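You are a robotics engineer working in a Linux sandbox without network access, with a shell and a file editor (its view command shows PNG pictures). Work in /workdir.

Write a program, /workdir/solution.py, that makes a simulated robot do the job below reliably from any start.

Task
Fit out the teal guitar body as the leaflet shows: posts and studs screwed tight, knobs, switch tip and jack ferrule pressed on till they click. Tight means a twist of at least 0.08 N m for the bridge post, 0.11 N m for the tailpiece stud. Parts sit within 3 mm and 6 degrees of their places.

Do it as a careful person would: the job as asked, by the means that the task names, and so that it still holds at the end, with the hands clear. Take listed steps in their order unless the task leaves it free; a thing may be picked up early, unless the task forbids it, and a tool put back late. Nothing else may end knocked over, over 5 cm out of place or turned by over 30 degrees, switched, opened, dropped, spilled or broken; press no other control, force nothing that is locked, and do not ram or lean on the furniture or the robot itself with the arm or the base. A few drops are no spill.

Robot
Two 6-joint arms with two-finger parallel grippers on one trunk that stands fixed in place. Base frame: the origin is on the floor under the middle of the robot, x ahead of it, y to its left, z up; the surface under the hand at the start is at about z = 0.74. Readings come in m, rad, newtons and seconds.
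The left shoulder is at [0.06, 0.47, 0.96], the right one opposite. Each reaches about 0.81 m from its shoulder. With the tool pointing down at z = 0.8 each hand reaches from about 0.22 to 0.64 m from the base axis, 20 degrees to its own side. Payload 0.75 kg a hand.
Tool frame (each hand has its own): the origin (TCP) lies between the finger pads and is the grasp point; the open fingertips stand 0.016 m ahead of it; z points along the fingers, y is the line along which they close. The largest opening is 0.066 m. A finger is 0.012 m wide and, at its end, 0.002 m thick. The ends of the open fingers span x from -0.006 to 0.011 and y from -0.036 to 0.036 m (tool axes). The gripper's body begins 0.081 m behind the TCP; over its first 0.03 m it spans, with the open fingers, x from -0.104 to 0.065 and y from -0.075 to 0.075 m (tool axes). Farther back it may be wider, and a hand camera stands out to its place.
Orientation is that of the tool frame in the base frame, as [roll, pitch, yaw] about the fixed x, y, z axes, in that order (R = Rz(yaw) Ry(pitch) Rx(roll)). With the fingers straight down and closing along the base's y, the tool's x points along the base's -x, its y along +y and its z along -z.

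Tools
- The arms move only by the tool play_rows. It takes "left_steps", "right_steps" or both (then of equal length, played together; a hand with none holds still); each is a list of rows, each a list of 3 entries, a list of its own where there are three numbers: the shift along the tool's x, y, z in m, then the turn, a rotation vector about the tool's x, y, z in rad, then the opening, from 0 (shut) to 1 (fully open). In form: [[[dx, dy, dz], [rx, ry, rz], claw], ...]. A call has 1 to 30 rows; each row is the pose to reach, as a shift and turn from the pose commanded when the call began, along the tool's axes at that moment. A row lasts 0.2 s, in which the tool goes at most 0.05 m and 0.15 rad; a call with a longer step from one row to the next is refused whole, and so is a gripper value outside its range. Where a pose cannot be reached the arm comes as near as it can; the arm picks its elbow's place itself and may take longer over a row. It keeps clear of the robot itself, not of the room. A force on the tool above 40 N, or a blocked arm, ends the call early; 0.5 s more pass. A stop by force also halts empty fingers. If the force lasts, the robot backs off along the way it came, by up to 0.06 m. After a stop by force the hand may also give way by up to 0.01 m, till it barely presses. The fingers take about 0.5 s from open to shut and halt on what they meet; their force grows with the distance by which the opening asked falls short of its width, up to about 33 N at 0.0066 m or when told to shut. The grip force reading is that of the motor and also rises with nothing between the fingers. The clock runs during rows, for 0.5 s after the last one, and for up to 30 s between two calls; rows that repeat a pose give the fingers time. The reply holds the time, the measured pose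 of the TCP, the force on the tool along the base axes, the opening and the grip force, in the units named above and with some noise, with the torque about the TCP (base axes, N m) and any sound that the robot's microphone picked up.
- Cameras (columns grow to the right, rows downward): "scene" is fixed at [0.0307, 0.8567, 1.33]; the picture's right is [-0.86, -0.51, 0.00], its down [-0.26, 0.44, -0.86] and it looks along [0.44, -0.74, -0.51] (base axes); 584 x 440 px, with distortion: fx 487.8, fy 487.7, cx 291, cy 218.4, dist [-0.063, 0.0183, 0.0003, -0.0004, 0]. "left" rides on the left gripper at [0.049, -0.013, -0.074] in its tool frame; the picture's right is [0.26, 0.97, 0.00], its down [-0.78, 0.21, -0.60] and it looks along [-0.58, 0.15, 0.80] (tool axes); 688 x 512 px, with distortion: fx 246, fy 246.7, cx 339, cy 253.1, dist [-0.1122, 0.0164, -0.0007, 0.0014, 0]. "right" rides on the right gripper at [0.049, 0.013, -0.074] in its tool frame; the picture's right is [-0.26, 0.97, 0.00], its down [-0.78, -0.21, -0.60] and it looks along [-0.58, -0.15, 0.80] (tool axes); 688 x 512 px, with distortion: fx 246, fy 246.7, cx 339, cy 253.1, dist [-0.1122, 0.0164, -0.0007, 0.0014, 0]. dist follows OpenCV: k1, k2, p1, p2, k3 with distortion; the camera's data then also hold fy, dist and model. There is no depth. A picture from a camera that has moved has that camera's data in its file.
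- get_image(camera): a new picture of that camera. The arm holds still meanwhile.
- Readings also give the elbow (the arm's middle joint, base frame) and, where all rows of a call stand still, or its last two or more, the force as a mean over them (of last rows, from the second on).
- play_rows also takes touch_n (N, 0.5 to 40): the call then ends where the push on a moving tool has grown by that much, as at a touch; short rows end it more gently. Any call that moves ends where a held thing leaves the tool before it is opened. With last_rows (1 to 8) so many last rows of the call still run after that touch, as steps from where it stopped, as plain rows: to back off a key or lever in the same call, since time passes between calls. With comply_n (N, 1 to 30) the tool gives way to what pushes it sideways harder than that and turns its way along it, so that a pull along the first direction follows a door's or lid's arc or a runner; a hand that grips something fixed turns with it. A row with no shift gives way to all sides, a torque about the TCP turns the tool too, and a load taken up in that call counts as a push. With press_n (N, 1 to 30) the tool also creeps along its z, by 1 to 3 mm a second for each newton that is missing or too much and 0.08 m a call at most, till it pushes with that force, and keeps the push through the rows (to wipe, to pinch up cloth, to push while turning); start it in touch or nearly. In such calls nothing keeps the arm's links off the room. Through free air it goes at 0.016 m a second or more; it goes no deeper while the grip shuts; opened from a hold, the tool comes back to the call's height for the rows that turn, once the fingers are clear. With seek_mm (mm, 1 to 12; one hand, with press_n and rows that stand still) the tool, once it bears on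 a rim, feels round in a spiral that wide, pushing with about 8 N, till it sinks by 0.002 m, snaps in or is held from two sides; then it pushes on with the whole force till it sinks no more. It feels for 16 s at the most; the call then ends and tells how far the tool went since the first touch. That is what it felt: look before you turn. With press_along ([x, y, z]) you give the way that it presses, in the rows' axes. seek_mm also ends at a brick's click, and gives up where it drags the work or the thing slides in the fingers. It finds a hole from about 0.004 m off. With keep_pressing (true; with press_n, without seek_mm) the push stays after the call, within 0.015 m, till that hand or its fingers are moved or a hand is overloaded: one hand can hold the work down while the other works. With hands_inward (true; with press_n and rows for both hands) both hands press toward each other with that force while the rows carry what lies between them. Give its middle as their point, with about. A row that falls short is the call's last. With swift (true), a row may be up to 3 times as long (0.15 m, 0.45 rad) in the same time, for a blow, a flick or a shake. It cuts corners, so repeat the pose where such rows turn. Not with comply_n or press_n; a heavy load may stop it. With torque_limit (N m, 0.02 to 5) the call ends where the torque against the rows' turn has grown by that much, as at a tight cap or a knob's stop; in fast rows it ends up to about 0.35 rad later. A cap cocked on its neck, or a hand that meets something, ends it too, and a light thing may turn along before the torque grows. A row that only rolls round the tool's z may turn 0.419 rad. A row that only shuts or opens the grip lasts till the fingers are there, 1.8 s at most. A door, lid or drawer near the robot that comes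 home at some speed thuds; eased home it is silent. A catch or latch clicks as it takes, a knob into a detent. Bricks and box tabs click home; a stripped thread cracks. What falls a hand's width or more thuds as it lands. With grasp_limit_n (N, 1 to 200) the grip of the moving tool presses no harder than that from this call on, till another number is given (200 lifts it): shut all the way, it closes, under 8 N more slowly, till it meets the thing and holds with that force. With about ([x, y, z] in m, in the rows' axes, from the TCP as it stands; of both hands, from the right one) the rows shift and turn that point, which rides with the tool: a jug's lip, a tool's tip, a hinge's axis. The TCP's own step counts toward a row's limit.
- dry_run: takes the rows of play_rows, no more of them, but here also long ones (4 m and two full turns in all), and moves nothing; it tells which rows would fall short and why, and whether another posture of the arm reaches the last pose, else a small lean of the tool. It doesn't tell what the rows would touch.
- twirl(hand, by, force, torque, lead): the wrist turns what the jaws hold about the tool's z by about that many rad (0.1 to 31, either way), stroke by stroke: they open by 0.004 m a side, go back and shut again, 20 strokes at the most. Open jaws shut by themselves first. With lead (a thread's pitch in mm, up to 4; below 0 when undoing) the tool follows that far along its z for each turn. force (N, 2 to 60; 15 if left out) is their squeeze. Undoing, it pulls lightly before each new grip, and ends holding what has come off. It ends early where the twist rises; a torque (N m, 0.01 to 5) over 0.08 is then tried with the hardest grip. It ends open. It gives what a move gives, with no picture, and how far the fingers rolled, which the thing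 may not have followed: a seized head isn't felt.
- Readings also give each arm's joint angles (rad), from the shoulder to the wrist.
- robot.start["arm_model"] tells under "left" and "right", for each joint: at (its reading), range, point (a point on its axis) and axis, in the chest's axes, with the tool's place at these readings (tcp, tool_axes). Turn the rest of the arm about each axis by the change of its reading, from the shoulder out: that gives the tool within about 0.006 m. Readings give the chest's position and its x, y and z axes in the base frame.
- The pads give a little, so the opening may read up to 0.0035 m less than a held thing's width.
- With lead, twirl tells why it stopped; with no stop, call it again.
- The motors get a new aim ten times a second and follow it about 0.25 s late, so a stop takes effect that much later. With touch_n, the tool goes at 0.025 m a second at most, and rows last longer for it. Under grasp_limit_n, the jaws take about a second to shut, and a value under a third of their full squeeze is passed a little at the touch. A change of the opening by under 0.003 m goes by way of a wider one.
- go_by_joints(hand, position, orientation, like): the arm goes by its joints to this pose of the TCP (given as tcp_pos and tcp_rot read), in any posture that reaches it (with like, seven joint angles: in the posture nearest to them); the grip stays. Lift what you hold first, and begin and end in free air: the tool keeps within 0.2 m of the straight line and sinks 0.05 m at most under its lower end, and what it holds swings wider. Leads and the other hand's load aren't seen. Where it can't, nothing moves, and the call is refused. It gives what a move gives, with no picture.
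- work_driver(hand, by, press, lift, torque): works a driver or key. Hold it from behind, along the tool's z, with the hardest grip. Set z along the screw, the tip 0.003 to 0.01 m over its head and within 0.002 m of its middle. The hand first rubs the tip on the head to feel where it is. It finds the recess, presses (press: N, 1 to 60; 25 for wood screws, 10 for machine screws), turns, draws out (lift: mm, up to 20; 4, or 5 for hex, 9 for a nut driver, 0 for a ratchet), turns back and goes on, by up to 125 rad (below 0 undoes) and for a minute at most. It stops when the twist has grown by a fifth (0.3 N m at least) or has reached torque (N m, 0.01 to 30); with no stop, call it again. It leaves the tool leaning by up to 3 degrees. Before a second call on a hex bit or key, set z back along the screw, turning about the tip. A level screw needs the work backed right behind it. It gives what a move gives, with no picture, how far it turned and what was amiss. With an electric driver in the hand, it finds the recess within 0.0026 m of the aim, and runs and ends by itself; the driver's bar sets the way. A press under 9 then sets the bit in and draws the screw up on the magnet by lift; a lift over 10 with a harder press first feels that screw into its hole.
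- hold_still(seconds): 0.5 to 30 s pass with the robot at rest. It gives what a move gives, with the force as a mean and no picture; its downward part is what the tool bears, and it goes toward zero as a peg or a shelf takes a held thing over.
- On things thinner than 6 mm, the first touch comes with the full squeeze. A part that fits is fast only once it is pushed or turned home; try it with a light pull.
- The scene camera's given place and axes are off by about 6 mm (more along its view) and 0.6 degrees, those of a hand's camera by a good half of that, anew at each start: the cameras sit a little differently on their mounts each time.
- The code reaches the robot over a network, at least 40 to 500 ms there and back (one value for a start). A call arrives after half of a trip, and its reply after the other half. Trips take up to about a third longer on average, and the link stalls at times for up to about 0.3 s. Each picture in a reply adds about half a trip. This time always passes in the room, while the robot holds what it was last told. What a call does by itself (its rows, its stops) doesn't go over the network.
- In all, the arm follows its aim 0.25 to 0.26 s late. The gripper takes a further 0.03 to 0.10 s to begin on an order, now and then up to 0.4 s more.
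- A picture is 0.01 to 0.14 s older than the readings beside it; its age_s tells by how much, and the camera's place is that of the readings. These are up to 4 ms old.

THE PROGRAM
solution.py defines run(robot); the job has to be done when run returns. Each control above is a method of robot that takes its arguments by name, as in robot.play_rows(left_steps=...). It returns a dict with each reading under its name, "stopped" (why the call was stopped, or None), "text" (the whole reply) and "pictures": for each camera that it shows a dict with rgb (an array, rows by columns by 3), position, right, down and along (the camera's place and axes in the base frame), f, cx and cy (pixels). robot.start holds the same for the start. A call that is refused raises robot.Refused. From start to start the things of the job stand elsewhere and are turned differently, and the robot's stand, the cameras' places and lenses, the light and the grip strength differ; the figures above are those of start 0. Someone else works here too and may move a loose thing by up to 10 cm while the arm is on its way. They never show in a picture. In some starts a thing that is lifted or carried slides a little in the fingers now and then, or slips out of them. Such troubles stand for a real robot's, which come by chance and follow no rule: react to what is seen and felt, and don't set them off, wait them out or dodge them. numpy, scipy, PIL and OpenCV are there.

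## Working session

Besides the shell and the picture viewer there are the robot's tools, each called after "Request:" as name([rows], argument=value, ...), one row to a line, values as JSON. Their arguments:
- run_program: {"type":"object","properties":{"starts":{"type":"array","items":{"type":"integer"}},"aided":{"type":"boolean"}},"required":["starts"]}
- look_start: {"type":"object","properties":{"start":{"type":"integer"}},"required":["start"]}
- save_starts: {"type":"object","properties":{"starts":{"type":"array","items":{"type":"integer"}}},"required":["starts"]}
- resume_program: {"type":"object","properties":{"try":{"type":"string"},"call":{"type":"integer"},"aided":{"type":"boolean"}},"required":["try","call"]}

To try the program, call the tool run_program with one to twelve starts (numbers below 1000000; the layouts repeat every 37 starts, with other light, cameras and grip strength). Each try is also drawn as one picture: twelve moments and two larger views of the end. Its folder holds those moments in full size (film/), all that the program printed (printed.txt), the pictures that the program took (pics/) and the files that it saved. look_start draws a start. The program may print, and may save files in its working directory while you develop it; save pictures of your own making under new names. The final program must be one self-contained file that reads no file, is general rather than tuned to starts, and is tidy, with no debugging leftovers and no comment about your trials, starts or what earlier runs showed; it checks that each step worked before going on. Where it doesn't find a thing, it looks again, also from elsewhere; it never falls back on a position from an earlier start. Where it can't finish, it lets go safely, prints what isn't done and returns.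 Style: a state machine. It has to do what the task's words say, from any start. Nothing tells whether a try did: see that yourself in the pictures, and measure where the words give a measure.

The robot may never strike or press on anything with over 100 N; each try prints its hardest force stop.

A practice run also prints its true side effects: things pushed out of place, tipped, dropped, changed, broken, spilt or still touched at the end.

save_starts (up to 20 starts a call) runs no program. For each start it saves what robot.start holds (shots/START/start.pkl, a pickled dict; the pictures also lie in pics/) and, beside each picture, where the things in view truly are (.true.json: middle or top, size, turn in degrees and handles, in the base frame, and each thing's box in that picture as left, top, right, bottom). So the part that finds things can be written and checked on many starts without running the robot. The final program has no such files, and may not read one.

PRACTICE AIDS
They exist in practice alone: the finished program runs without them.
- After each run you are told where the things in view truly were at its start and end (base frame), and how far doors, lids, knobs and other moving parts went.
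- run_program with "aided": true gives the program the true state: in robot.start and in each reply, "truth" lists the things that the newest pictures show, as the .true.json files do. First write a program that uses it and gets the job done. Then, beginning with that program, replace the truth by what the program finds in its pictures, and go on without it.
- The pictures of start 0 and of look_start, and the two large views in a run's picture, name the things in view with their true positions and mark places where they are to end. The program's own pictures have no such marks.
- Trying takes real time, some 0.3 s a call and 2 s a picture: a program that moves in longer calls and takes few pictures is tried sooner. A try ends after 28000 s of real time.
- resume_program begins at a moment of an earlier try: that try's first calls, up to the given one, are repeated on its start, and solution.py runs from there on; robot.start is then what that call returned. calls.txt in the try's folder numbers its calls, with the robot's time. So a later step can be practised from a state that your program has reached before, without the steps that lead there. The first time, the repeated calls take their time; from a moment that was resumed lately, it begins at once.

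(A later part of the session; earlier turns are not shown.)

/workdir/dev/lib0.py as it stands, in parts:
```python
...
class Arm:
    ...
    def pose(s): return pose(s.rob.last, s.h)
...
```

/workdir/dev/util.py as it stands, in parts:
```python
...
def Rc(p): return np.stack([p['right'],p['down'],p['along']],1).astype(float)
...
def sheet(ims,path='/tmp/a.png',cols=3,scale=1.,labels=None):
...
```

```bash
cd /workdir/dev; ls -l --time-style=full-iso ../runs/008*/log.pkl; cat >> util.py <<'EOF'
import glob, os
def load(run):
    d=glob.glob('/workdir/runs/'+run)[0]
    L=pickle.load(open(d+'/log.pkl','rb'))
    fs=sorted((f for f in glob.glob(d+'/pics/*.png') if not os.path.basename(f).startswith('000_')),key=lambda f:int(os.path.basename(f).split('_')[0]))
    G=[l for l in L if l['name']=='get_image']; P=[]
    assert len(G)==len(fs),(len(G),len(fs))
    for l,f in zip(G,fs):
        P.append(dict(list(l['reply']['pictures'].values())[0],rgb=np.ascontiguousarray(cv2.imread(f)[:,:,::-1]),hand=l['args']['camera'],before=l['before'],tag=l['tag'],truth=l['reply'].get('truth'),file=f))
    return L,P
EOF
python3 -c "
from util import *
ims=[];lab=[]
for s in (1,2,3,5,6,8):
    L,P=load(f'008_start{s}'); print(s,sum(l['wall'] for l in L),np.mean([l['wall'] for l in L if l['name']=='get_image']))
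    if s==2:
        for i,p in enumerate(P):
            if p['tag']=='survey' or (p['tag']=='finger' and p['hand']=='left'): ims.append(p['rgb']);lab.append(i)
sheet(ims,labels=lab,cols=4,scale=0.7)
"
```

```text
-rw-r--r-- 1 agent agent 561035 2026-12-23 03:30:12.078774436 +0000 ../runs/008_start1/log.pkl
-rw-r--r-- 1 agent agent 561240 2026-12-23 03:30:38.122773266 +0000 ../runs/008_start2/log.pkl
-rw-r--r-- 1 agent agent 560122 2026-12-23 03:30:11.622774457 +0000 ../runs/008_start3/log.pkl
-rw-r--r-- 1 agent agent 561250 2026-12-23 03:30:15.154774298 +0000 ../runs/008_start5/log.pkl
-rw-r--r-- 1 agent agent 562059 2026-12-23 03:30:34.542773427 +0000 ../runs/008_start6/log.pkl
-rw-r--r-- 1 agent agent 559883 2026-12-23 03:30:33.958773453 +0000 ../runs/008_start8/log.pkl
1 138.90699815750122 0.991807942920261
2 130.78384399414062 0.9560575167338053
3 132.61621379852295 0.9197258313496908
5 136.13349199295044 0.9613438447316488
6 156.8496596813202 1.0691823111640082
8 128.00827765464783 0.9050535731845432
```

View /tmp/a.png

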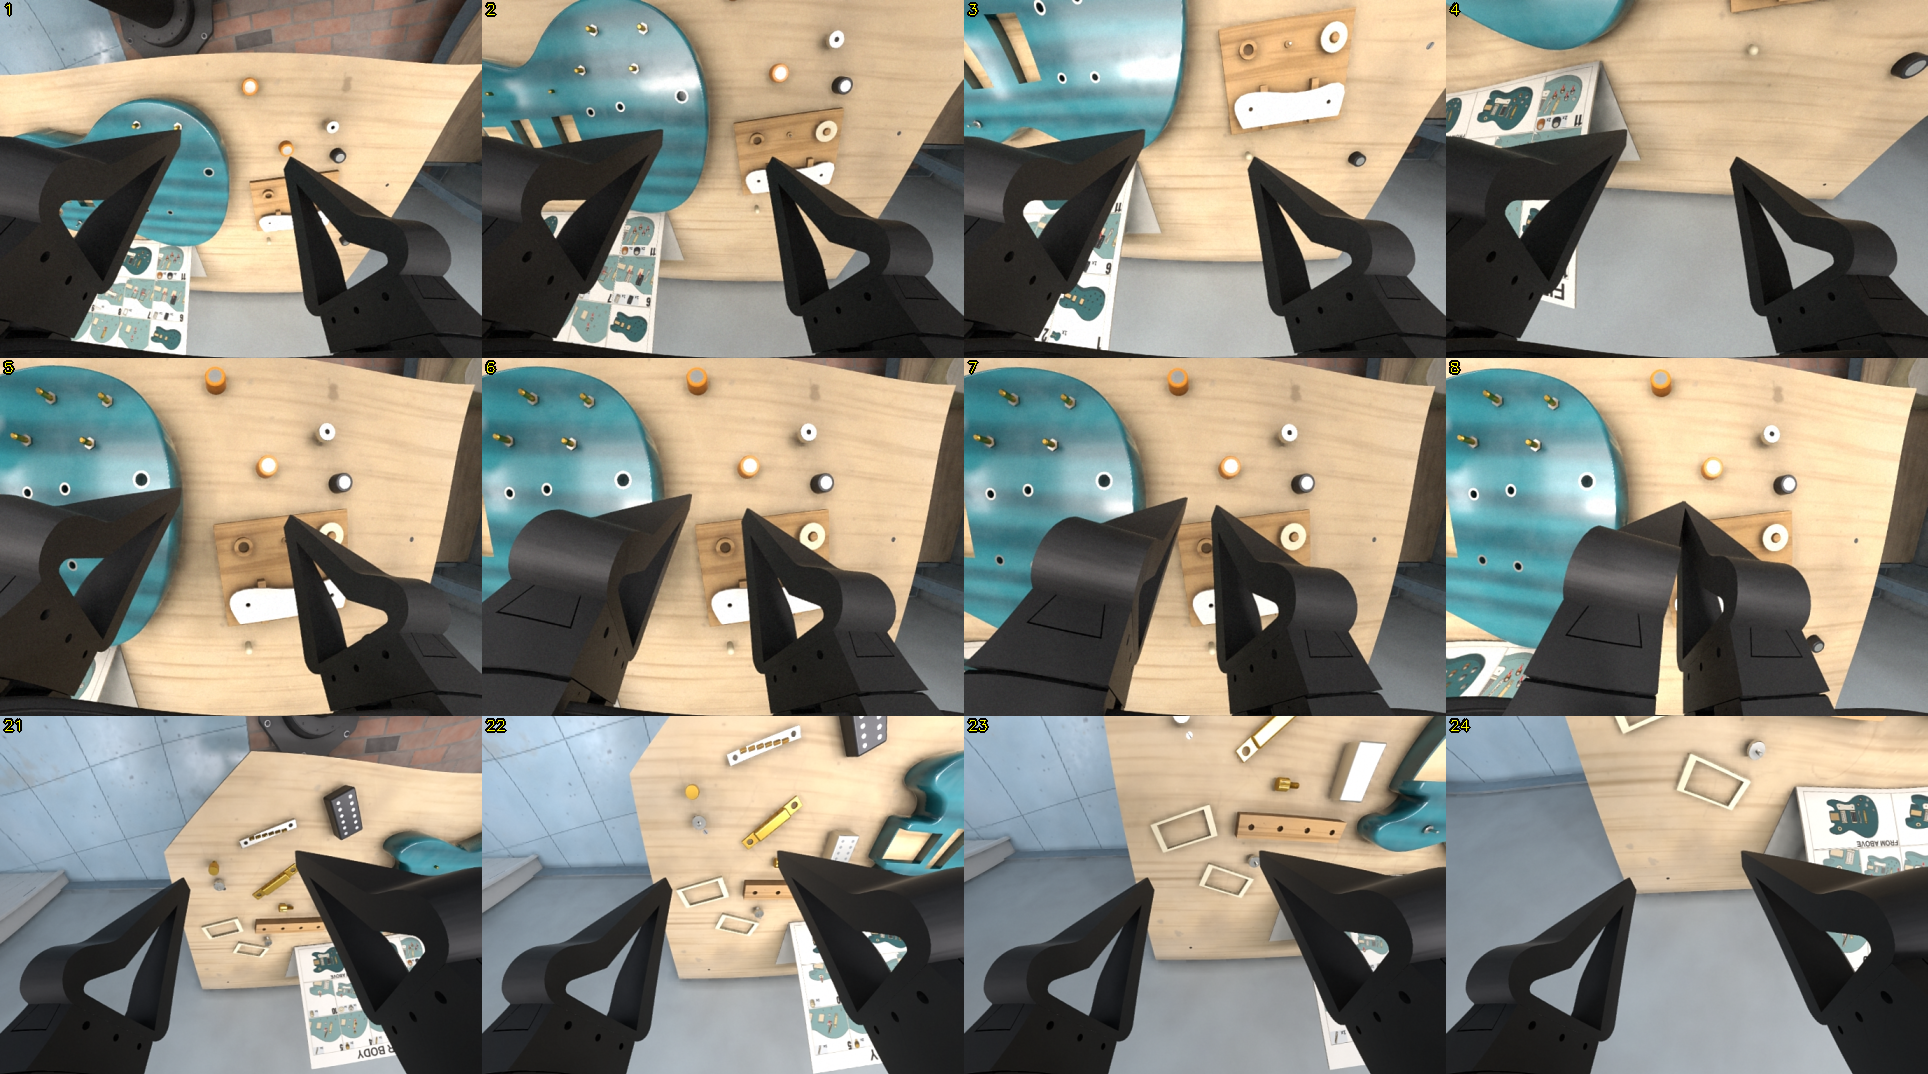

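```bash
cd /workdir/dev
python3 -c "
from util import *
L,P=load('008_start2')
ims=[]
for i in (5,6,8,25):
    im=(np.clip(P[i]['rgb']/255.*2,0,1)**.6*255).astype(np.uint8)[150:490,130:560]
    im=np.ascontiguousarray(cv2.resize(im,None,fx=2,fy=2,interpolation=cv2.INTER_CUBIC))
    for x in range(150,560,50): cv2.putText(im,str(x),((x-130)*2,12),0,.4,(255,0,0)); im[::8,(x-130)*2]=(255,0,0)
    for y in range(200,490,50): cv2.putText(im,str(y),(0,(y-150)*2),0,.4,(255,0,0)); im[(y-150)*2,::8]=(255,0,0)
    ims.append(im); print(P[i]['before'][P[i]['hand']+'_finger_gap'])
sheet(ims,cols=2)
for s in (1,2,3,5,6,8):
    L,P=load(f'008_start{s}'); print([(p['before'][p['hand']+'_finger_gap'],p['before'][p['hand']+'_grip_force']) for p in P if p['tag']=='finger'])
"
```

```text
0.066
0.033
0.0
0.066
[(0.0659, 0.1), (0.033, 0.0), (0.0169, 0.2), (0.0, 24.2), (0.0659, 0.0), (0.033, 0.0), (0.0169, 0.1), (0.0, 24.1)]
[(0.066, 0.0), (0.033, 0.1), (0.017, 0.0), (0.0, 25.7), (0.066, 0.2), (0.033, 0.1), (0.017, 0.0), (0.0, 25.6)]
[(0.0659, 0.1), (0.033, 0.0), (0.017, 0.1), (0.0, 26.1), (0.0659, 0.1), (0.033, 0.1), (0.017, 0.1), (0.0, 25.5)]
[(0.066, 0.1), (0.0331, 0.1), (0.017, 0.0), (0.0, 26.2), (0.066, 0.1), (0.0331, 0.1), (0.017, 0.1), (0.0, 26.0)]
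[(0.066, 0.1), (0.033, 0.1), (0.017, 0.2), (0.0, 25.2), (0.066, 0.0), (0.033, 0.1), (0.017, 0.0), (0.0, 25.3)]
[(0.0659, 0.1), (0.0331, 0.0), (0.0169, 0.0), (0.0, 19.3), (0.0659, 0.0), (0.0331, 0.0), (0.0169, 0.0), (0.0, 18.9)]
```

View /tmp/a.png

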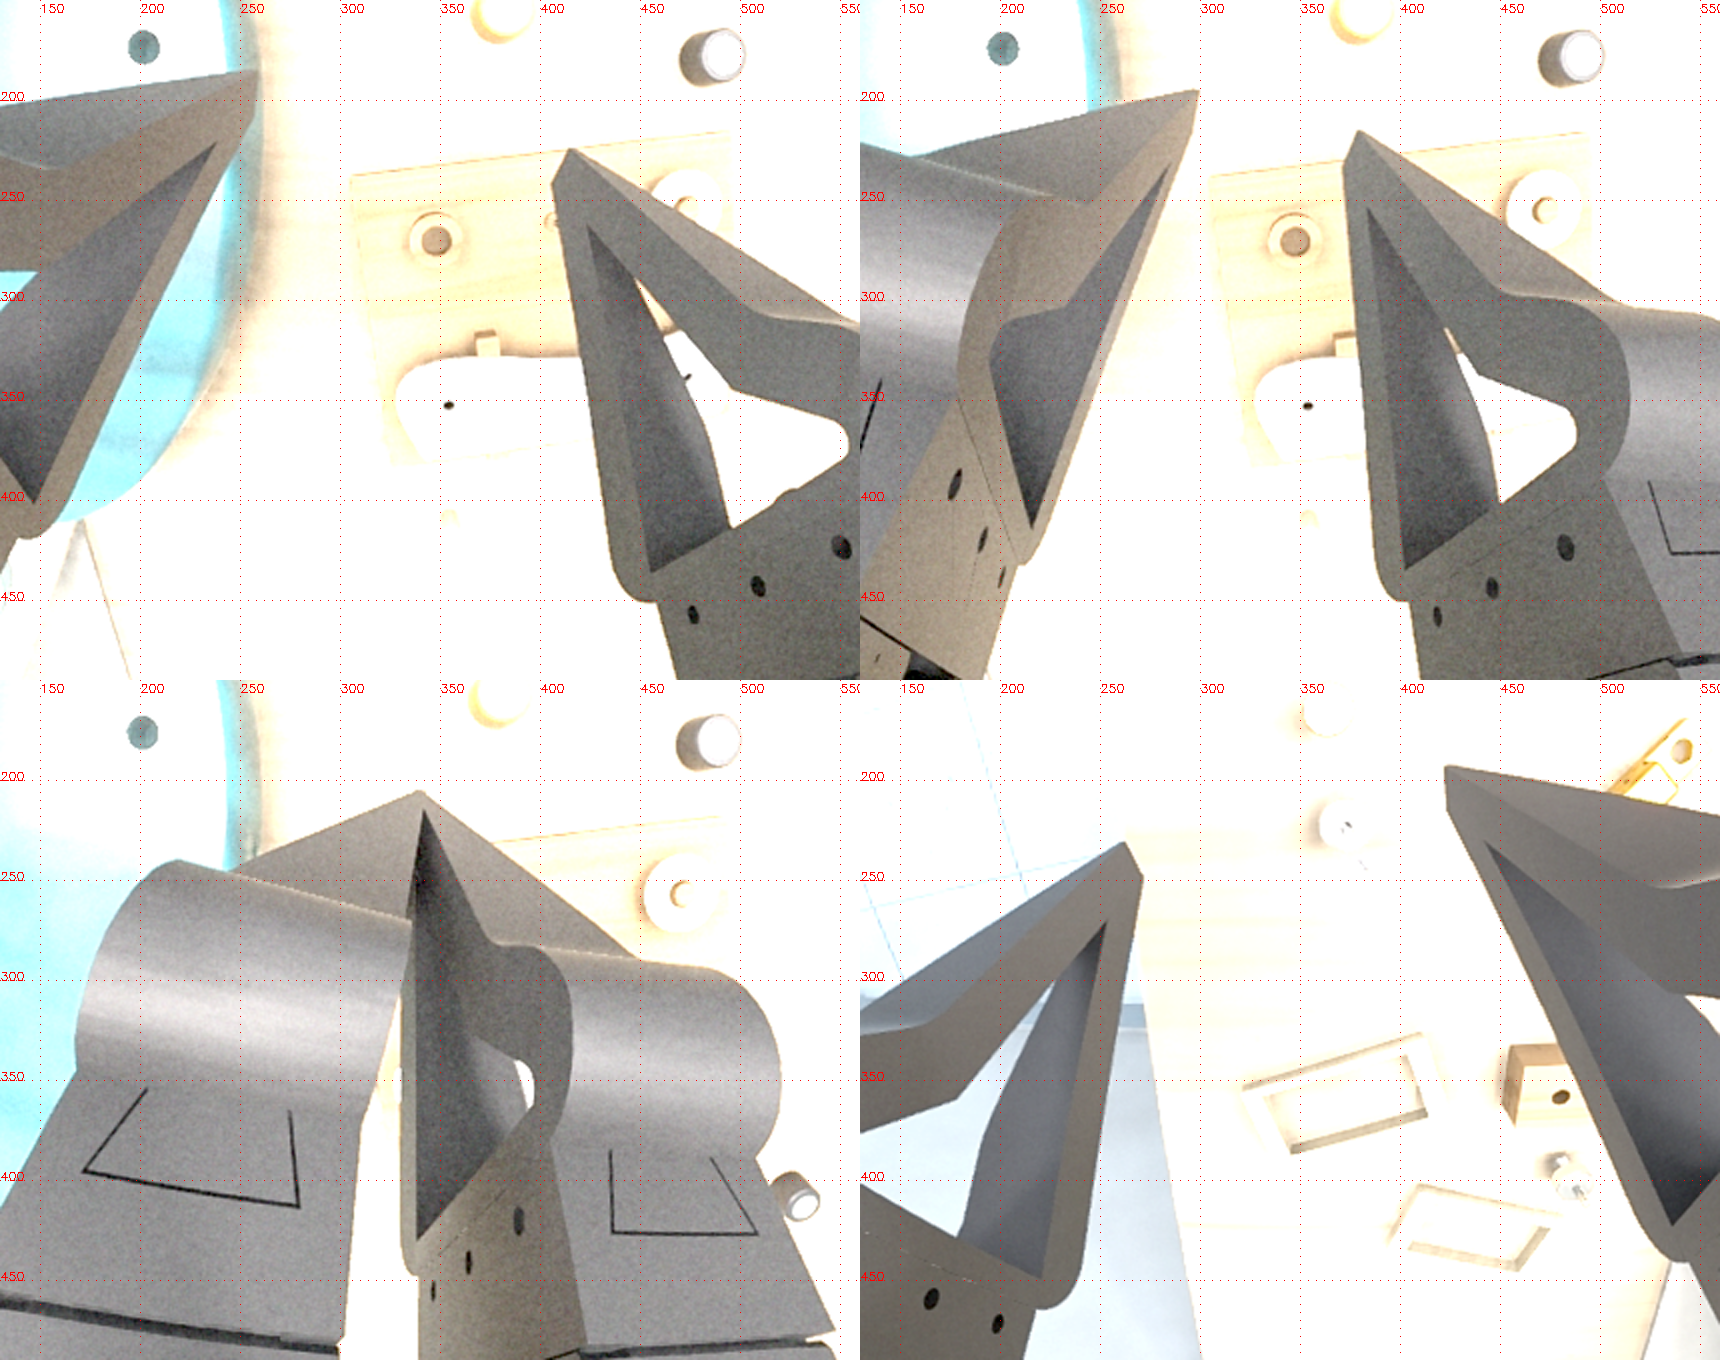

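```bash
cd /workdir/dev; cat > vis0.py <<'EOF'
import numpy as np, cv2
from scipy.ndimage import gaussian_filter1d
class Shot:
    def __init__(s,p):
        s.p=p; s.rgb=p['rgb']; f=s.rgb.astype(np.float32); s.f=np.array([p['f'],p['fy']]); s.c=np.array([p['cx'],p['cy']]); s.dist=np.array(p['dist'],float)
        s.img=f@np.array([[1/3,1/3,1/3],[1,-1,0],[.5,.5,-1]],np.float32).T
    def project(s,X):
        z=np.maximum(X[...,2],1e-3); x=X[...,0]/z; y=X[...,1]/z; r=np.minimum(x*x+y*y,5); k1,k2,p1,p2,k3=s.dist
        g=1+r*(k1+r*(k2+r*k3))
        return np.stack([x*g+2*p1*x*y+p2*(r+2*x*x),y*g+p1*(r+2*y*y)+2*p2*x*y],-1)*s.f+s.c
    def sample(s,uv,img=None):
        uv=uv.astype(np.float32); return cv2.remap(s.img if img is None else img,uv[...,0],uv[...,1],cv2.INTER_CUBIC,borderMode=cv2.BORDER_REPLICATE)
    def normals(s,X,T):
        uv=s.project(X); t=s.project(X+T*2e-4)-uv; t/=np.linalg.norm(t,axis=1,keepdims=True)+1e-9
        return uv,np.c_[t[:,1],-t[:,0]]
    def search(s,uv,n,reach,pol=None):
        o=np.arange(-reach-2,reach+2.01,.5); t=np.c_[-n[:,1],n[:,0]]
        pr=sum(s.sample(uv[:,None]+n[:,None]*o[:,None]+k*t[:,None]) for k in(-1,0,1))/3
        d=gaussian_filter1d(pr,1.2,1,order=1)*2
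        g=np.linalg.norm(d,axis=2)
        if pol is not None:
            has=np.abs(pol).sum(1)>0; g=np.where(has[:,None],np.maximum((d*pol[:,None]).sum(2),0),g)
        pk=np.zeros_like(g); pk[:,1:-1]=g[:,1:-1]*(g[:,1:-1]>=g[:,:-2])*(g[:,1:-1]>g[:,2:])
        sc=pk*np.exp(-.5*(o/reach/.8)**2)*(abs(o)<=reach); i=np.clip(sc.argmax(1),1,len(o)-2); k=np.arange(len(uv))
        a,b,c=g[k,i-1],g[k,i],g[k,i+1]
        return o[i]+.5*np.clip(.5*(a-c)/(a-2*b+c-1e-6),-.5,.5),b*(sc[k,i]>0)
def mount0(s):
    R=np.array([[0.257*s,0.9664,0],[-0.775,0.2061*s,-0.5976],[-0.5776,0.1536*s,0.8018]]).T
    u,_,v=np.linalg.svd(R); return np.array([0.0484,-0.0131*s,-0.0735]),u@v
EOF
cat > fing.py <<'EOF'
from util import *; from kin import *; from vis0 import *
from scipy.optimize import least_squares
np.set_printoptions(linewidth=200,suppress=True,precision=2)
D={s:load(f'008_start{s}')[1] for s in(1,2,3,5,6,8)}
for h,s in(('left',1),('right',-1)):
    M=[];C=[]
    for P in D.values():
        for p in P:
            if p['hand']==h and p['tag']=='finger': t,R=pose(p['before'],h); M.append(R.T@Rc(p)); C.append(R.T@(p['position']-t))
    print(np.mean(C,0)*1000,np.std(C,0)*1000,np.mean(M,0).T.round(4).tolist(),np.std(M,0).max())
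S=Shot(D[2][5]); c,R=mount0(1)
obs=dict(A=[(66,-1,259,185),(66,1,415,224),(33,-1,299,195),(33,1,379,215),(0,1,339.5,205.5)],B=[(66,-1,256.5,210),(66,1,406,242),(33,-1,295.5,216),(33,1,371.5,235)],
C=[(66,-1,238,221),(66,1,423,262),(33,-1,284,232),(33,1,383,254)],D=[(66,-1,147,402),(66,1,456,436),(33,-1,216,414),(33,1,403,435),(0,1,339,429)],
F=[(66,1,496,344),(33,-1,232,303),(33,1,439,337)],H=[(66,1,512,307),(33,-1,245,251),(33,1,447,295),(66,-1,160,233)],G=[(66,1,554,372),(33,1,488,364),(0,1,397,357)],
h1=[(66,1,476.5,457),(33,-1,200,438),(33,1,418.5,458),(0,1,346,456)],h2=[(66,1,508.5,443),(33,-1,191,419),(33,1,445.5,443.5),(0,1,364,441)],h3=[(66,1,550,423),(33,-1,177,392),(33,1,482.5,423.5),(0,1,389,420)],
K1=[(0,1,436,426),(0,-1,279,413),(33,1,535,426.5)],K2=[(0,1,507.5,427),(0,-1,171.5,395.5)],T=[(0,1,482,294),(0,-1,218,240)],E=[(66,1,437,436),(33,1,387,436),(0,1,331,436),(33,-1,220,422),(66,-1,163,406)])
N=list(obs)
def res(x):
    r=[]
    for i,n in enumerate(N):
        for g,sd,u,v in obs[n]:
            X=(x[3*i:3*i+3]+[0,g/2,0])*[1,sd,1]/1000
            r+=list(S.project((X-c-[0,x[-4]/1000,0])@(Rot.from_rotvec(x[-3:]).as_matrix()@R))-[u,v])
    return np.r_[r,x[-3:]/.006]
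so=least_squares(res,np.zeros(3*len(N)+4)); print(so.fun.std(),so.x[-4],np.degrees(so.x[-3:]))
for i,n in enumerate(N): print(n,so.x[3*i:3*i+3])
EOF
python3 fing.py
```

```text
[ 48.35 -13.17 -74.09] [0.34 0.27 0.21] [[0.2558, 0.9667, -0.0002], [-0.7758, 0.2051, -0.5967], [-0.5768, 0.1528, 0.8024]] 0.001253859134057829
[ 48.25  13.22 -73.51] [0.37 0.25 0.17] [[-0.2561, 0.9666, 0.0], [-0.7755, -0.2055, -0.597], [-0.5771, -0.153, 0.8022]] 0.0013598012370290642
1.0397805872002264 2.5545349477842243 [0.39 0.   0.43]
A [ 6.41  0.02 17.19]
B [-3.5   0.04 16.96]
C [-0.34  1.91 -0.2 ]
D [-17.84   6.46 -53.94]
F [  8.61   5.71 -41.78]
H [ 18.46   4.25 -37.92]
G [ 17.27   6.6  -53.39]
h1 [-12.95   7.07 -60.34]
h2 [ -1.32   7.14 -60.27]
h3 [ 10.41   7.22 -60.32]
K1 [ 18.21   9.69 -63.45]
K2 [ 17.56  21.71 -63.3 ]
T [ 22.76  24.4  -41.35]
E [-28.41   6.77 -51.76]
```

```bash
cd /workdir/dev; cat > fing2.py <<'EOF'
from util import *; from kin import *; from vis0 import *
from scipy.optimize import least_squares
np.set_printoptions(linewidth=200,suppress=True,precision=2)
def mount0(s):
    R=np.array([[0.256*s,0.9667,0],[-0.7756,0.2053*s,-0.5968],[-0.577,0.153*s,0.8023]]).T
    u,_,v=np.linalg.svd(R); return np.array([0.0483,-0.0132*s,-0.0738]),u@v
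cams=[]
for st in(1,2,3,5,6,8):
    P=load(f'008_start{st}')[1]
    for h,s in(('left',1),('right',-1)): cams.append((s,[(Shot(p),p['before'][h+'_finger_gap']*1000) for p in P if p['hand']==h and p['tag']=='finger'],[(Shot(p),66) for p in P if p['hand']==h and p['tag'] in('survey','part')]))
def model(m,g):
    hw,ex,ey,t,ox,oy,y0=m; X=[];T=[]
    for sd in(1,-1):
        for a,b,ts in(((hw,y0,16),(-hw,y0,16),np.linspace(.25,.75,6)),((-hw,y0,16),(ex,ey,-40),np.linspace(.06,.9,14)),((ox,oy,-20),(hw,t,16),np.linspace(.05,.9,14))):
            if g<30 and a[2]>0: continue
            a=(np.array(a)+[0,g/2,0])*[1,sd,1]; b=(np.array(b)+[0,g/2,0])*[1,sd,1]
            X+=list(a+(b-a)*ts[:,None]); T+=[(b-a)/np.linalg.norm(b-a)*sd]*len(ts)
    return np.array(X)/1000,np.array(T)
def geo(S,g,s,m,d):
    c,R=mount0(s); R=Rot.from_rotvec(d[3:]/57.3).as_matrix()@R; X,T=model(m,g)
    return S.normals((X-c-d[:3]/1000)@R,T@R)
m=np.array([5,-24,5.5,1,14,13,0.]); d=np.zeros((len(cams),6))
pol=np.array([-1.,0,0])
for it,reach in enumerate((14,10,6,3,2,2)):
    ob=[]
    for k,(s,Ss,_) in enumerate(cams):
        for S,g in Ss[:3]:
            uv,n=geo(S,g,s,m,d[k]); o,w=S.search(uv,n,reach,np.tile(pol,(len(uv),1))); ob.append((k,S,g,s,uv+n*o[:,None],n,w>8))
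    def res(x):
        dd=x[7:].reshape(-1,6)
        return np.concatenate([((geo(S,g,s,x[:7],dd[k])[0]-q)*n).sum(1)*w for k,S,g,s,q,n,w in ob]+[(dd/[2,2,2,.25,.25,.25]*.3).ravel()])
    so=least_squares(res,np.r_[m,d.ravel()],loss='soft_l1',f_scale=reach/6,max_nfev=6); m=so.x[:7]; d=so.x[7:].reshape(-1,6)
    print(m,np.median(abs(so.fun)),np.mean([w.mean() for *_,w in ob]))
print(d,d.mean(0),d.std(0))
for k,(s,Ss,S2) in enumerate(cams[:6]):
    out=[]
    for S,g in Ss+S2:
        x=d[k].copy()
        for reach in(3,2):
            uv,n=geo(S,g,s,m,x); o,w=S.search(uv,n,reach,np.tile(pol,(len(uv),1))); q=uv+n*o[:,None]
            x[:3]=least_squares(lambda y:np.r_[((geo(S,g,s,m,np.r_[y,x[3:]])[0]-q)*n).sum(1)*(w>8),(y-d[k,:3])*.1],x[:3],loss='soft_l1',f_scale=.3).x
        out.append(x[:3]-d[k,:3])
    print(np.array(out)[:4].ravel(),np.mean(out[4:],0),np.std(out[4:],0))
EOF
time python3 fing2.py
```

```text
[  4.96 -23.59   5.49   2.35  13.91  14.79   0.2 ] 0.9676329985700853 0.9526143790849674
[  4.95 -23.46   5.45   2.67  13.89  15.31   0.09] 0.8073672773395408 0.9983660130718953
[  4.68 -23.2    5.1    2.55  13.05  16.52  -0.02] 0.31947044467169505 0.9930555555555556
[  4.91 -23.67   5.26   1.95  12.69  17.34  -0.02] 0.10960980277864267 0.982434640522876
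[  4.87 -25.19   5.51   1.9   12.02  17.84  -0.17] 0.07043992000780802 0.9963235294117647
[  4.87 -25.25   5.53   1.9   12.    17.89  -0.17] 0.06887098868897817 0.9975490196078431
[[-7.61 -0.96  6.99  0.01  0.31 -0.62]
 [ 0.46  2.59 -3.96 -0.09 -0.23  0.  ]
 [-1.33  1.61 -1.41 -0.05 -0.05 -0.09]
 [ 0.06 -0.48  2.24  0.38 -0.04  0.02]
 [-4.47 -3.67  6.07 -0.23  0.07  0.08]
 [ 1.98 -0.99 -0.83  0.28  0.31 -0.12]
 [-0.16 -3.31 -4.04 -0.19 -0.05 -0.4 ]
 [ 3.12 -4.84 -6.36  0.22  0.15 -0.08]
 [-3.86 -1.28  3.9   0.01 -0.11  0.2 ]
 [-5.15 -0.99  3.53  0.21 -0.22  0.34]
 [-0.91  0.34 -6.14 -0.26 -0.16 -0.03]
 [-4.    0.72  3.4  -0.15 -0.05  0.18]] [-1.82 -0.94  0.28  0.01 -0.01 -0.04] [3.05 2.08 4.49 0.2  0.17 0.25]
[ 0.01 -0.04 -0.08 -0.09  0.05  0.29  0.01  0.06 -0.01  0.48 -0.34  0.26] [ 0.17 -0.08 -0.47] [0.11 0.04 0.25]
[-0.    0.01 -0.04 -0.01 -0.    0.05  0.01 -0.04 -0.    0.57  0.31  0.31] [ 0.18  0.08 -0.44] [0.08 0.03 0.17]
[ 0.01 -0.03 -0.08 -0.07  0.03  0.18  0.03  0.05  0.01  0.59 -0.23  0.29] [-0.02 -0.02 -0.01] [0.01 0.01 0.02]
[ 0.    0.01 -0.07 -0.05 -0.01  0.12  0.03 -0.03  0.01  0.63  0.27  0.34] [ 0.14  0.06 -0.38] [0.1  0.03 0.2 ]
[-0.   -0.02 -0.06 -0.05  0.04  0.16  0.01  0.01  0.    0.52 -0.43  0.32] [ 0.08 -0.06 -0.23] [0.02 0.01 0.04]
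[-0.    0.01 -0.05 -0.01  0.    0.05  0.02 -0.06  0.    0.63  0.25  0.34] [ 0.27  0.09 -0.6 ] [0.13 0.03 0.28]
real	0m30.422s
user	0m31.401s
sys	0m1.302s
```

```bash
cd /workdir/dev; cat > ba1.py <<'EOF'
import io,contextlib
with contextlib.redirect_stdout(io.StringIO()): exec(open('ba0.py').read())
sc=0.074/np.linalg.norm(X['pf']-X['pn'])
A3=np.eye(3); A3[:2,:2]=A
poses={}
for k,i in enumerate(O):
    d=x[2*len(names)+6*k:][:6]; p=P[i]
    poses[i]=(A3@(p['position']+d[:3]-np.r_[o,x[-1]])*sc,A3@Rot.from_rotvec(d[3:]).as_matrix()@Rc(p))
pickle.dump(poses,open('poses005.pkl','wb'))
from vis0 import *
gx,gy=np.meshgrid(np.arange(-190,280,.5),np.arange(190,-190,-.5))
ims=[]
for i in (0,1,20,21):
    S=Shot(P[i]); c,R=poses[i]
    im=S.sample(S.project((np.stack([gx,gy,0*gx],-1)/1000-c)@R),S.rgb)
    for v in range(-150,280,50): im[::6,(v+190)*2]=(255,0,0); cv2.putText(im,str(v),((v+190)*2,12),0,.45,(255,0,0))
    for v in range(-150,190,50): im[(190-v)*2,::6]=(255,0,0); cv2.putText(im,str(v),(0,(190-v)*2),0,.45,(255,0,0))
    ims.append(im)
sheet(ims,cols=2)
EOF
python3 ba1.py
```

```text
(no output)
```

View /tmp/a.png

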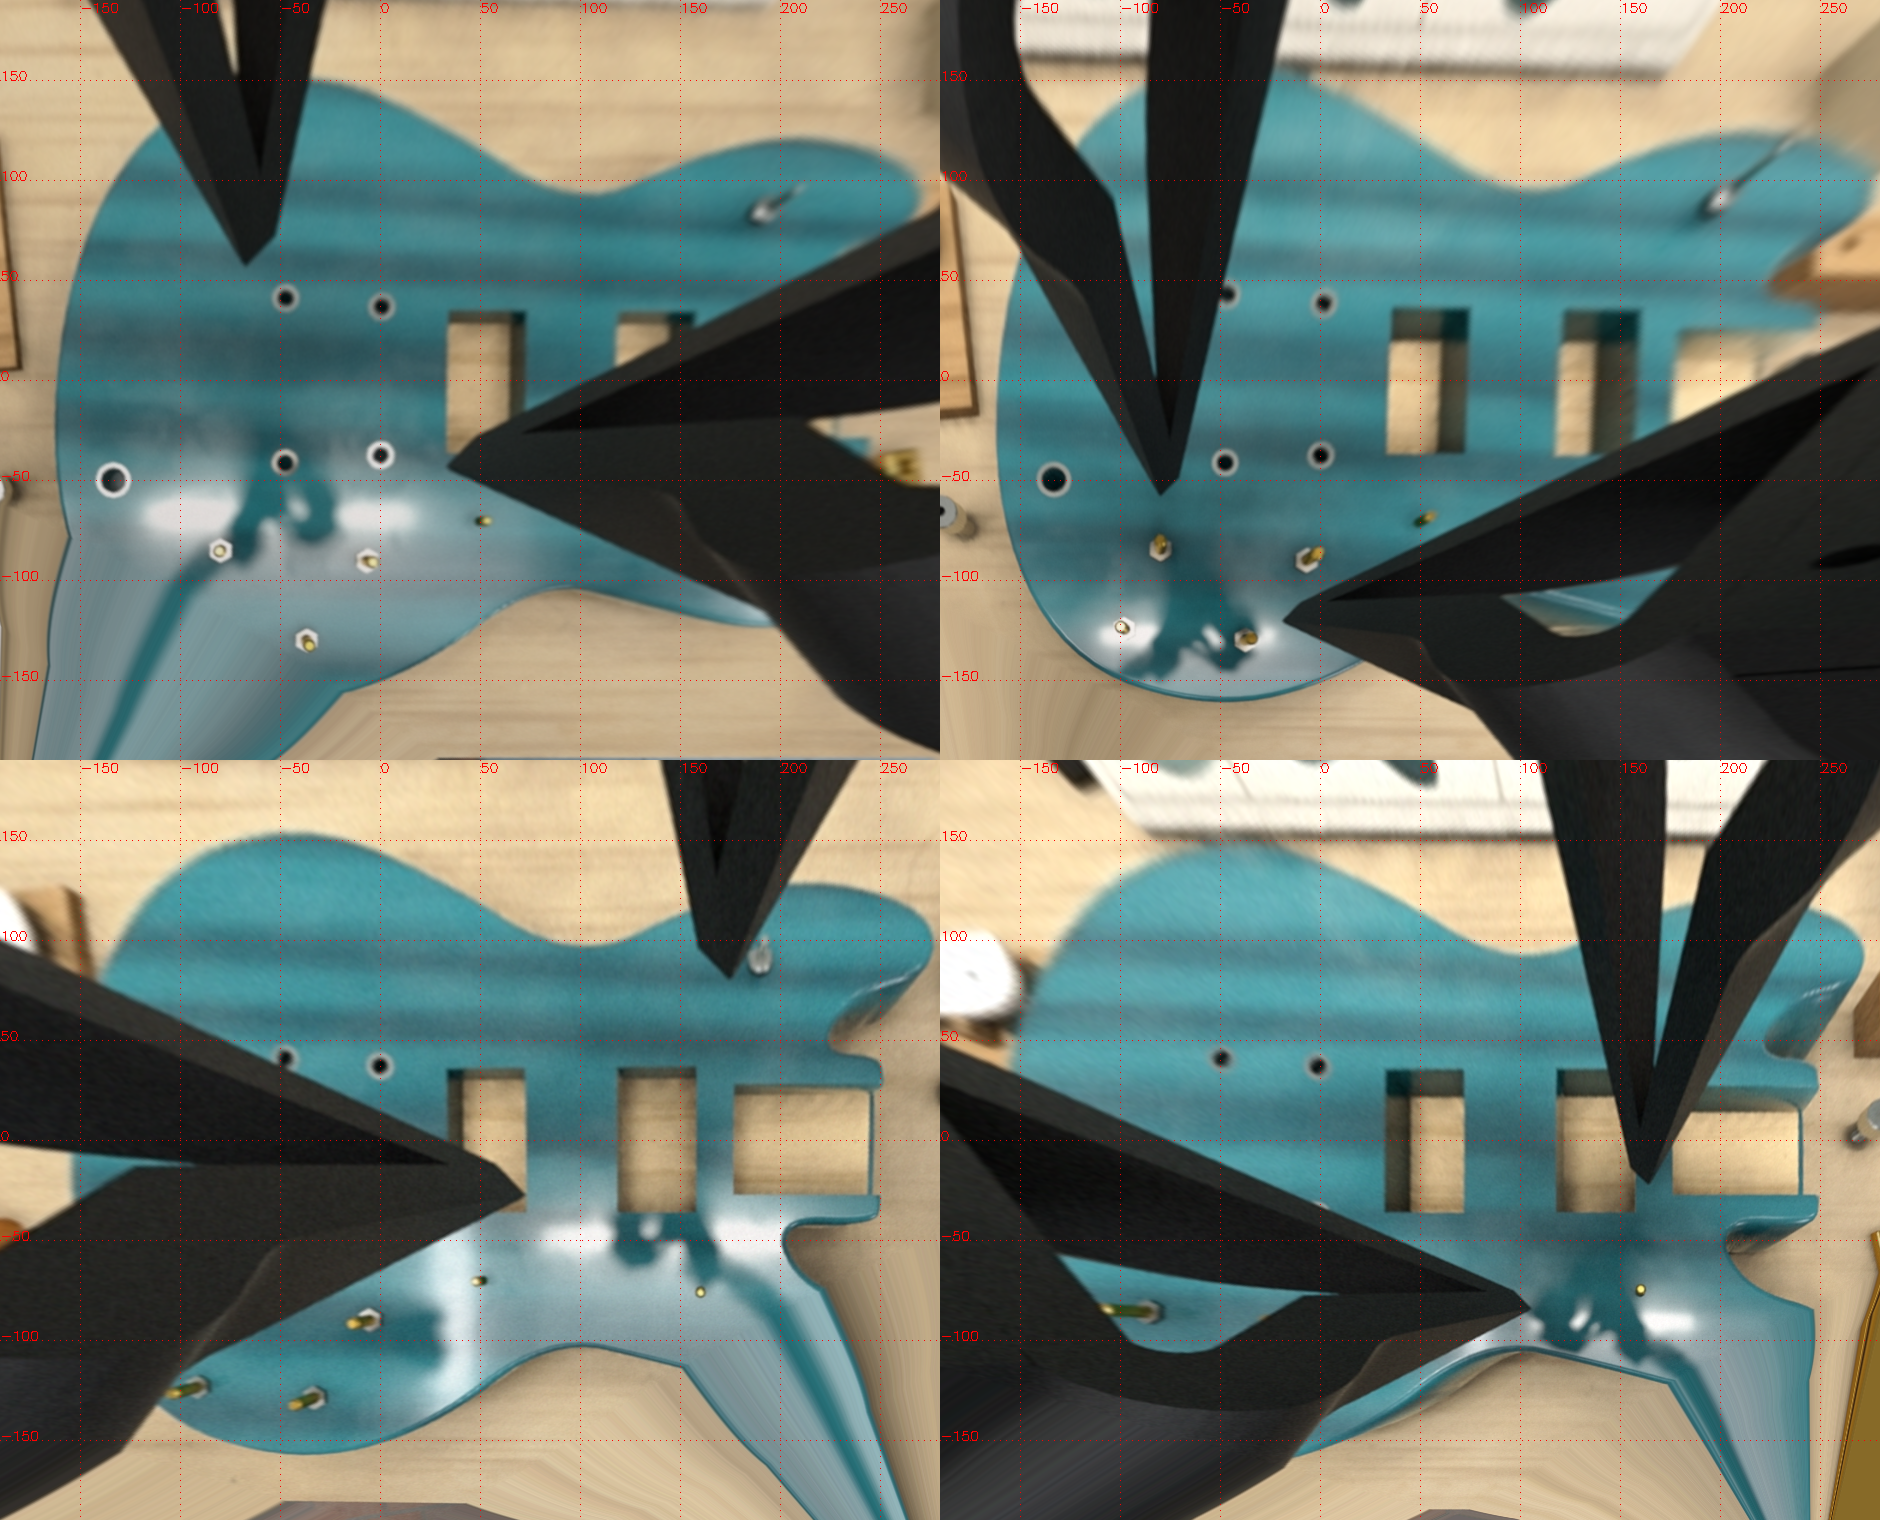

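```bash
cd /workdir/dev
for g in 1.0 1.5 2.2; do python3 - $g <<'EOF'
import sys
gam=float(sys.argv[1])
src=open('fing2.py').read()
pre=src[:src.index('m=np.array([5,-24')]
import vis0,numpy as np
old=vis0.Shot.__init__
def ini(s,p):
    old(s,p); f=(s.rgb.astype(np.float32)/255)**gam*255; s.img=f@np.array([[1/3,1/3,1/3],[1,-1,0],[.5,.5,-1]],np.float32).T
vis0.Shot.__init__=ini
exec(pre)
m=np.array([4.87,-25.25,5.53,1.9,12.,17.89,-0.17]); pol=np.array([-1.,0,0])
d=np.array([[-7.61,-0.96,6.99],[0.46,2.59,-3.96],[-1.33,1.61,-1.41],[0.06,-0.48,2.24],[-4.47,-3.67,6.07],[1.98,-0.99,-0.83]])
res=[]
for k,(s,Ss,S2) in enumerate(cams[:6]):
    out=[]
    for S,g in Ss[:1]+S2:
        x=np.r_[d[k],0,0,0]
        for reach in(5,3,2):
            uv,n=geo(S,g,s,m,x); o,w=S.search(uv,n,reach,np.tile(pol,(len(uv),1))); q=uv+n*o[:,None]
            x[:3]=least_squares(lambda y:np.r_[((geo(S,g,s,m,np.r_[y,x[3:]])[0]-q)*n).sum(1)*(w>3),(y-d[k,:3])*.1],x[:3],loss='soft_l1',f_scale=.3).x
        out.append((x[:3]-d[k,:3])@[-.5,0,.86])
    print(gam,np.array(out))
EOF
done
```

```text
1.0 [-0.43 -0.5  -0.39 -0.43 -0.52 -1.01 -1.07 -1.05 -1.31 -0.65 -1.1 ]
1.0 [-0.05 -0.2  -0.18 -0.2  -0.21 -0.55 -0.63 -0.56 -0.63 -0.6  -0.59 -0.58 -0.59 -0.61 -0.6 ]
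1.0 [-0.14 -0.07 -0.12 -0.06 -0.07 -0.07 -0.05 -0.06 -0.06 -0.07 -0.08]
1.0 [-0.29 -0.3  -0.26 -0.3  -0.28 -0.98 -0.76 -0.73 -0.76 -0.7  -0.76 -0.77 -0.76 -0.74 -0.77]
1.0 [-0.14 -0.29 -0.26 -0.29 -0.25 -0.3  -0.34 -0.39 -0.37 -0.39 -0.37]
1.0 [ 0.06 -0.07 -0.14 -0.09 -0.11 -0.83 -0.82 -0.83 -0.78 -0.78 -0.85 -0.8  -0.82 -0.96 -0.83]
1.5 [-0.82 -0.92 -0.78 -0.89 -0.96 -1.43 -1.47 -1.46 -1.75 -0.91 -1.55]
1.5 [-0.2  -0.37 -0.35 -0.36 -0.37 -0.73 -0.78 -0.73 -0.78 -0.75 -0.74 -0.74 -0.75 -0.76 -0.74]
1.5 [-0.29 -0.26 -0.32 -0.25 -0.27 -0.25 -0.23 -0.24 -0.24 -0.25 -0.27]
1.5 [-0.46 -0.47 -0.42 -0.46 -0.45 -1.09 -0.92 -0.89 -0.92 -0.88 -0.92 -0.92 -0.91 -0.92 -0.92]
1.5 [-0.44 -0.65 -0.58 -0.61 -0.58 -0.66 -0.66 -0.7  -0.66 -0.7  -0.71]
1.5 [-0.18 -0.32 -0.38 -0.33 -0.35 -1.04 -1.06 -1.06 -1.03 -1.01 -1.07 -1.04 -1.06 -1.21 -1.03]
2.2 [-1.26 -1.37 -0.9  -1.37 -1.18 -1.88 -1.91 -1.92 -2.26 -1.3  -2.  ]
2.2 [-0.37 -0.55 -0.54 -0.54 -0.55 -0.95 -0.96 -0.95 -0.97 -0.93 -0.94 -0.95 -0.97 -0.97 -0.94]
2.2 [-0.48 -0.47 -0.54 -0.45 -0.48 -0.46 -0.44 -0.44 -0.45 -0.46 -0.47]
2.2 [-0.63 -0.65 -0.6  -0.63 -0.62 -1.31 -1.09 -1.07 -1.1  -1.06 -1.1  -1.1  -1.1  -1.12 -1.09]
2.2 [-0.75 -0.99 -0.93 -0.95 -0.92 -1.01 -1.   -1.   -0.98 -1.03 -1.04]
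2.2 [-0.45 -0.58 -0.64 -0.6  -0.61 -1.41 -1.34 -1.34 -1.3  -1.27 -1.35 -1.31 -1.33 -1.48 -1.31]
```

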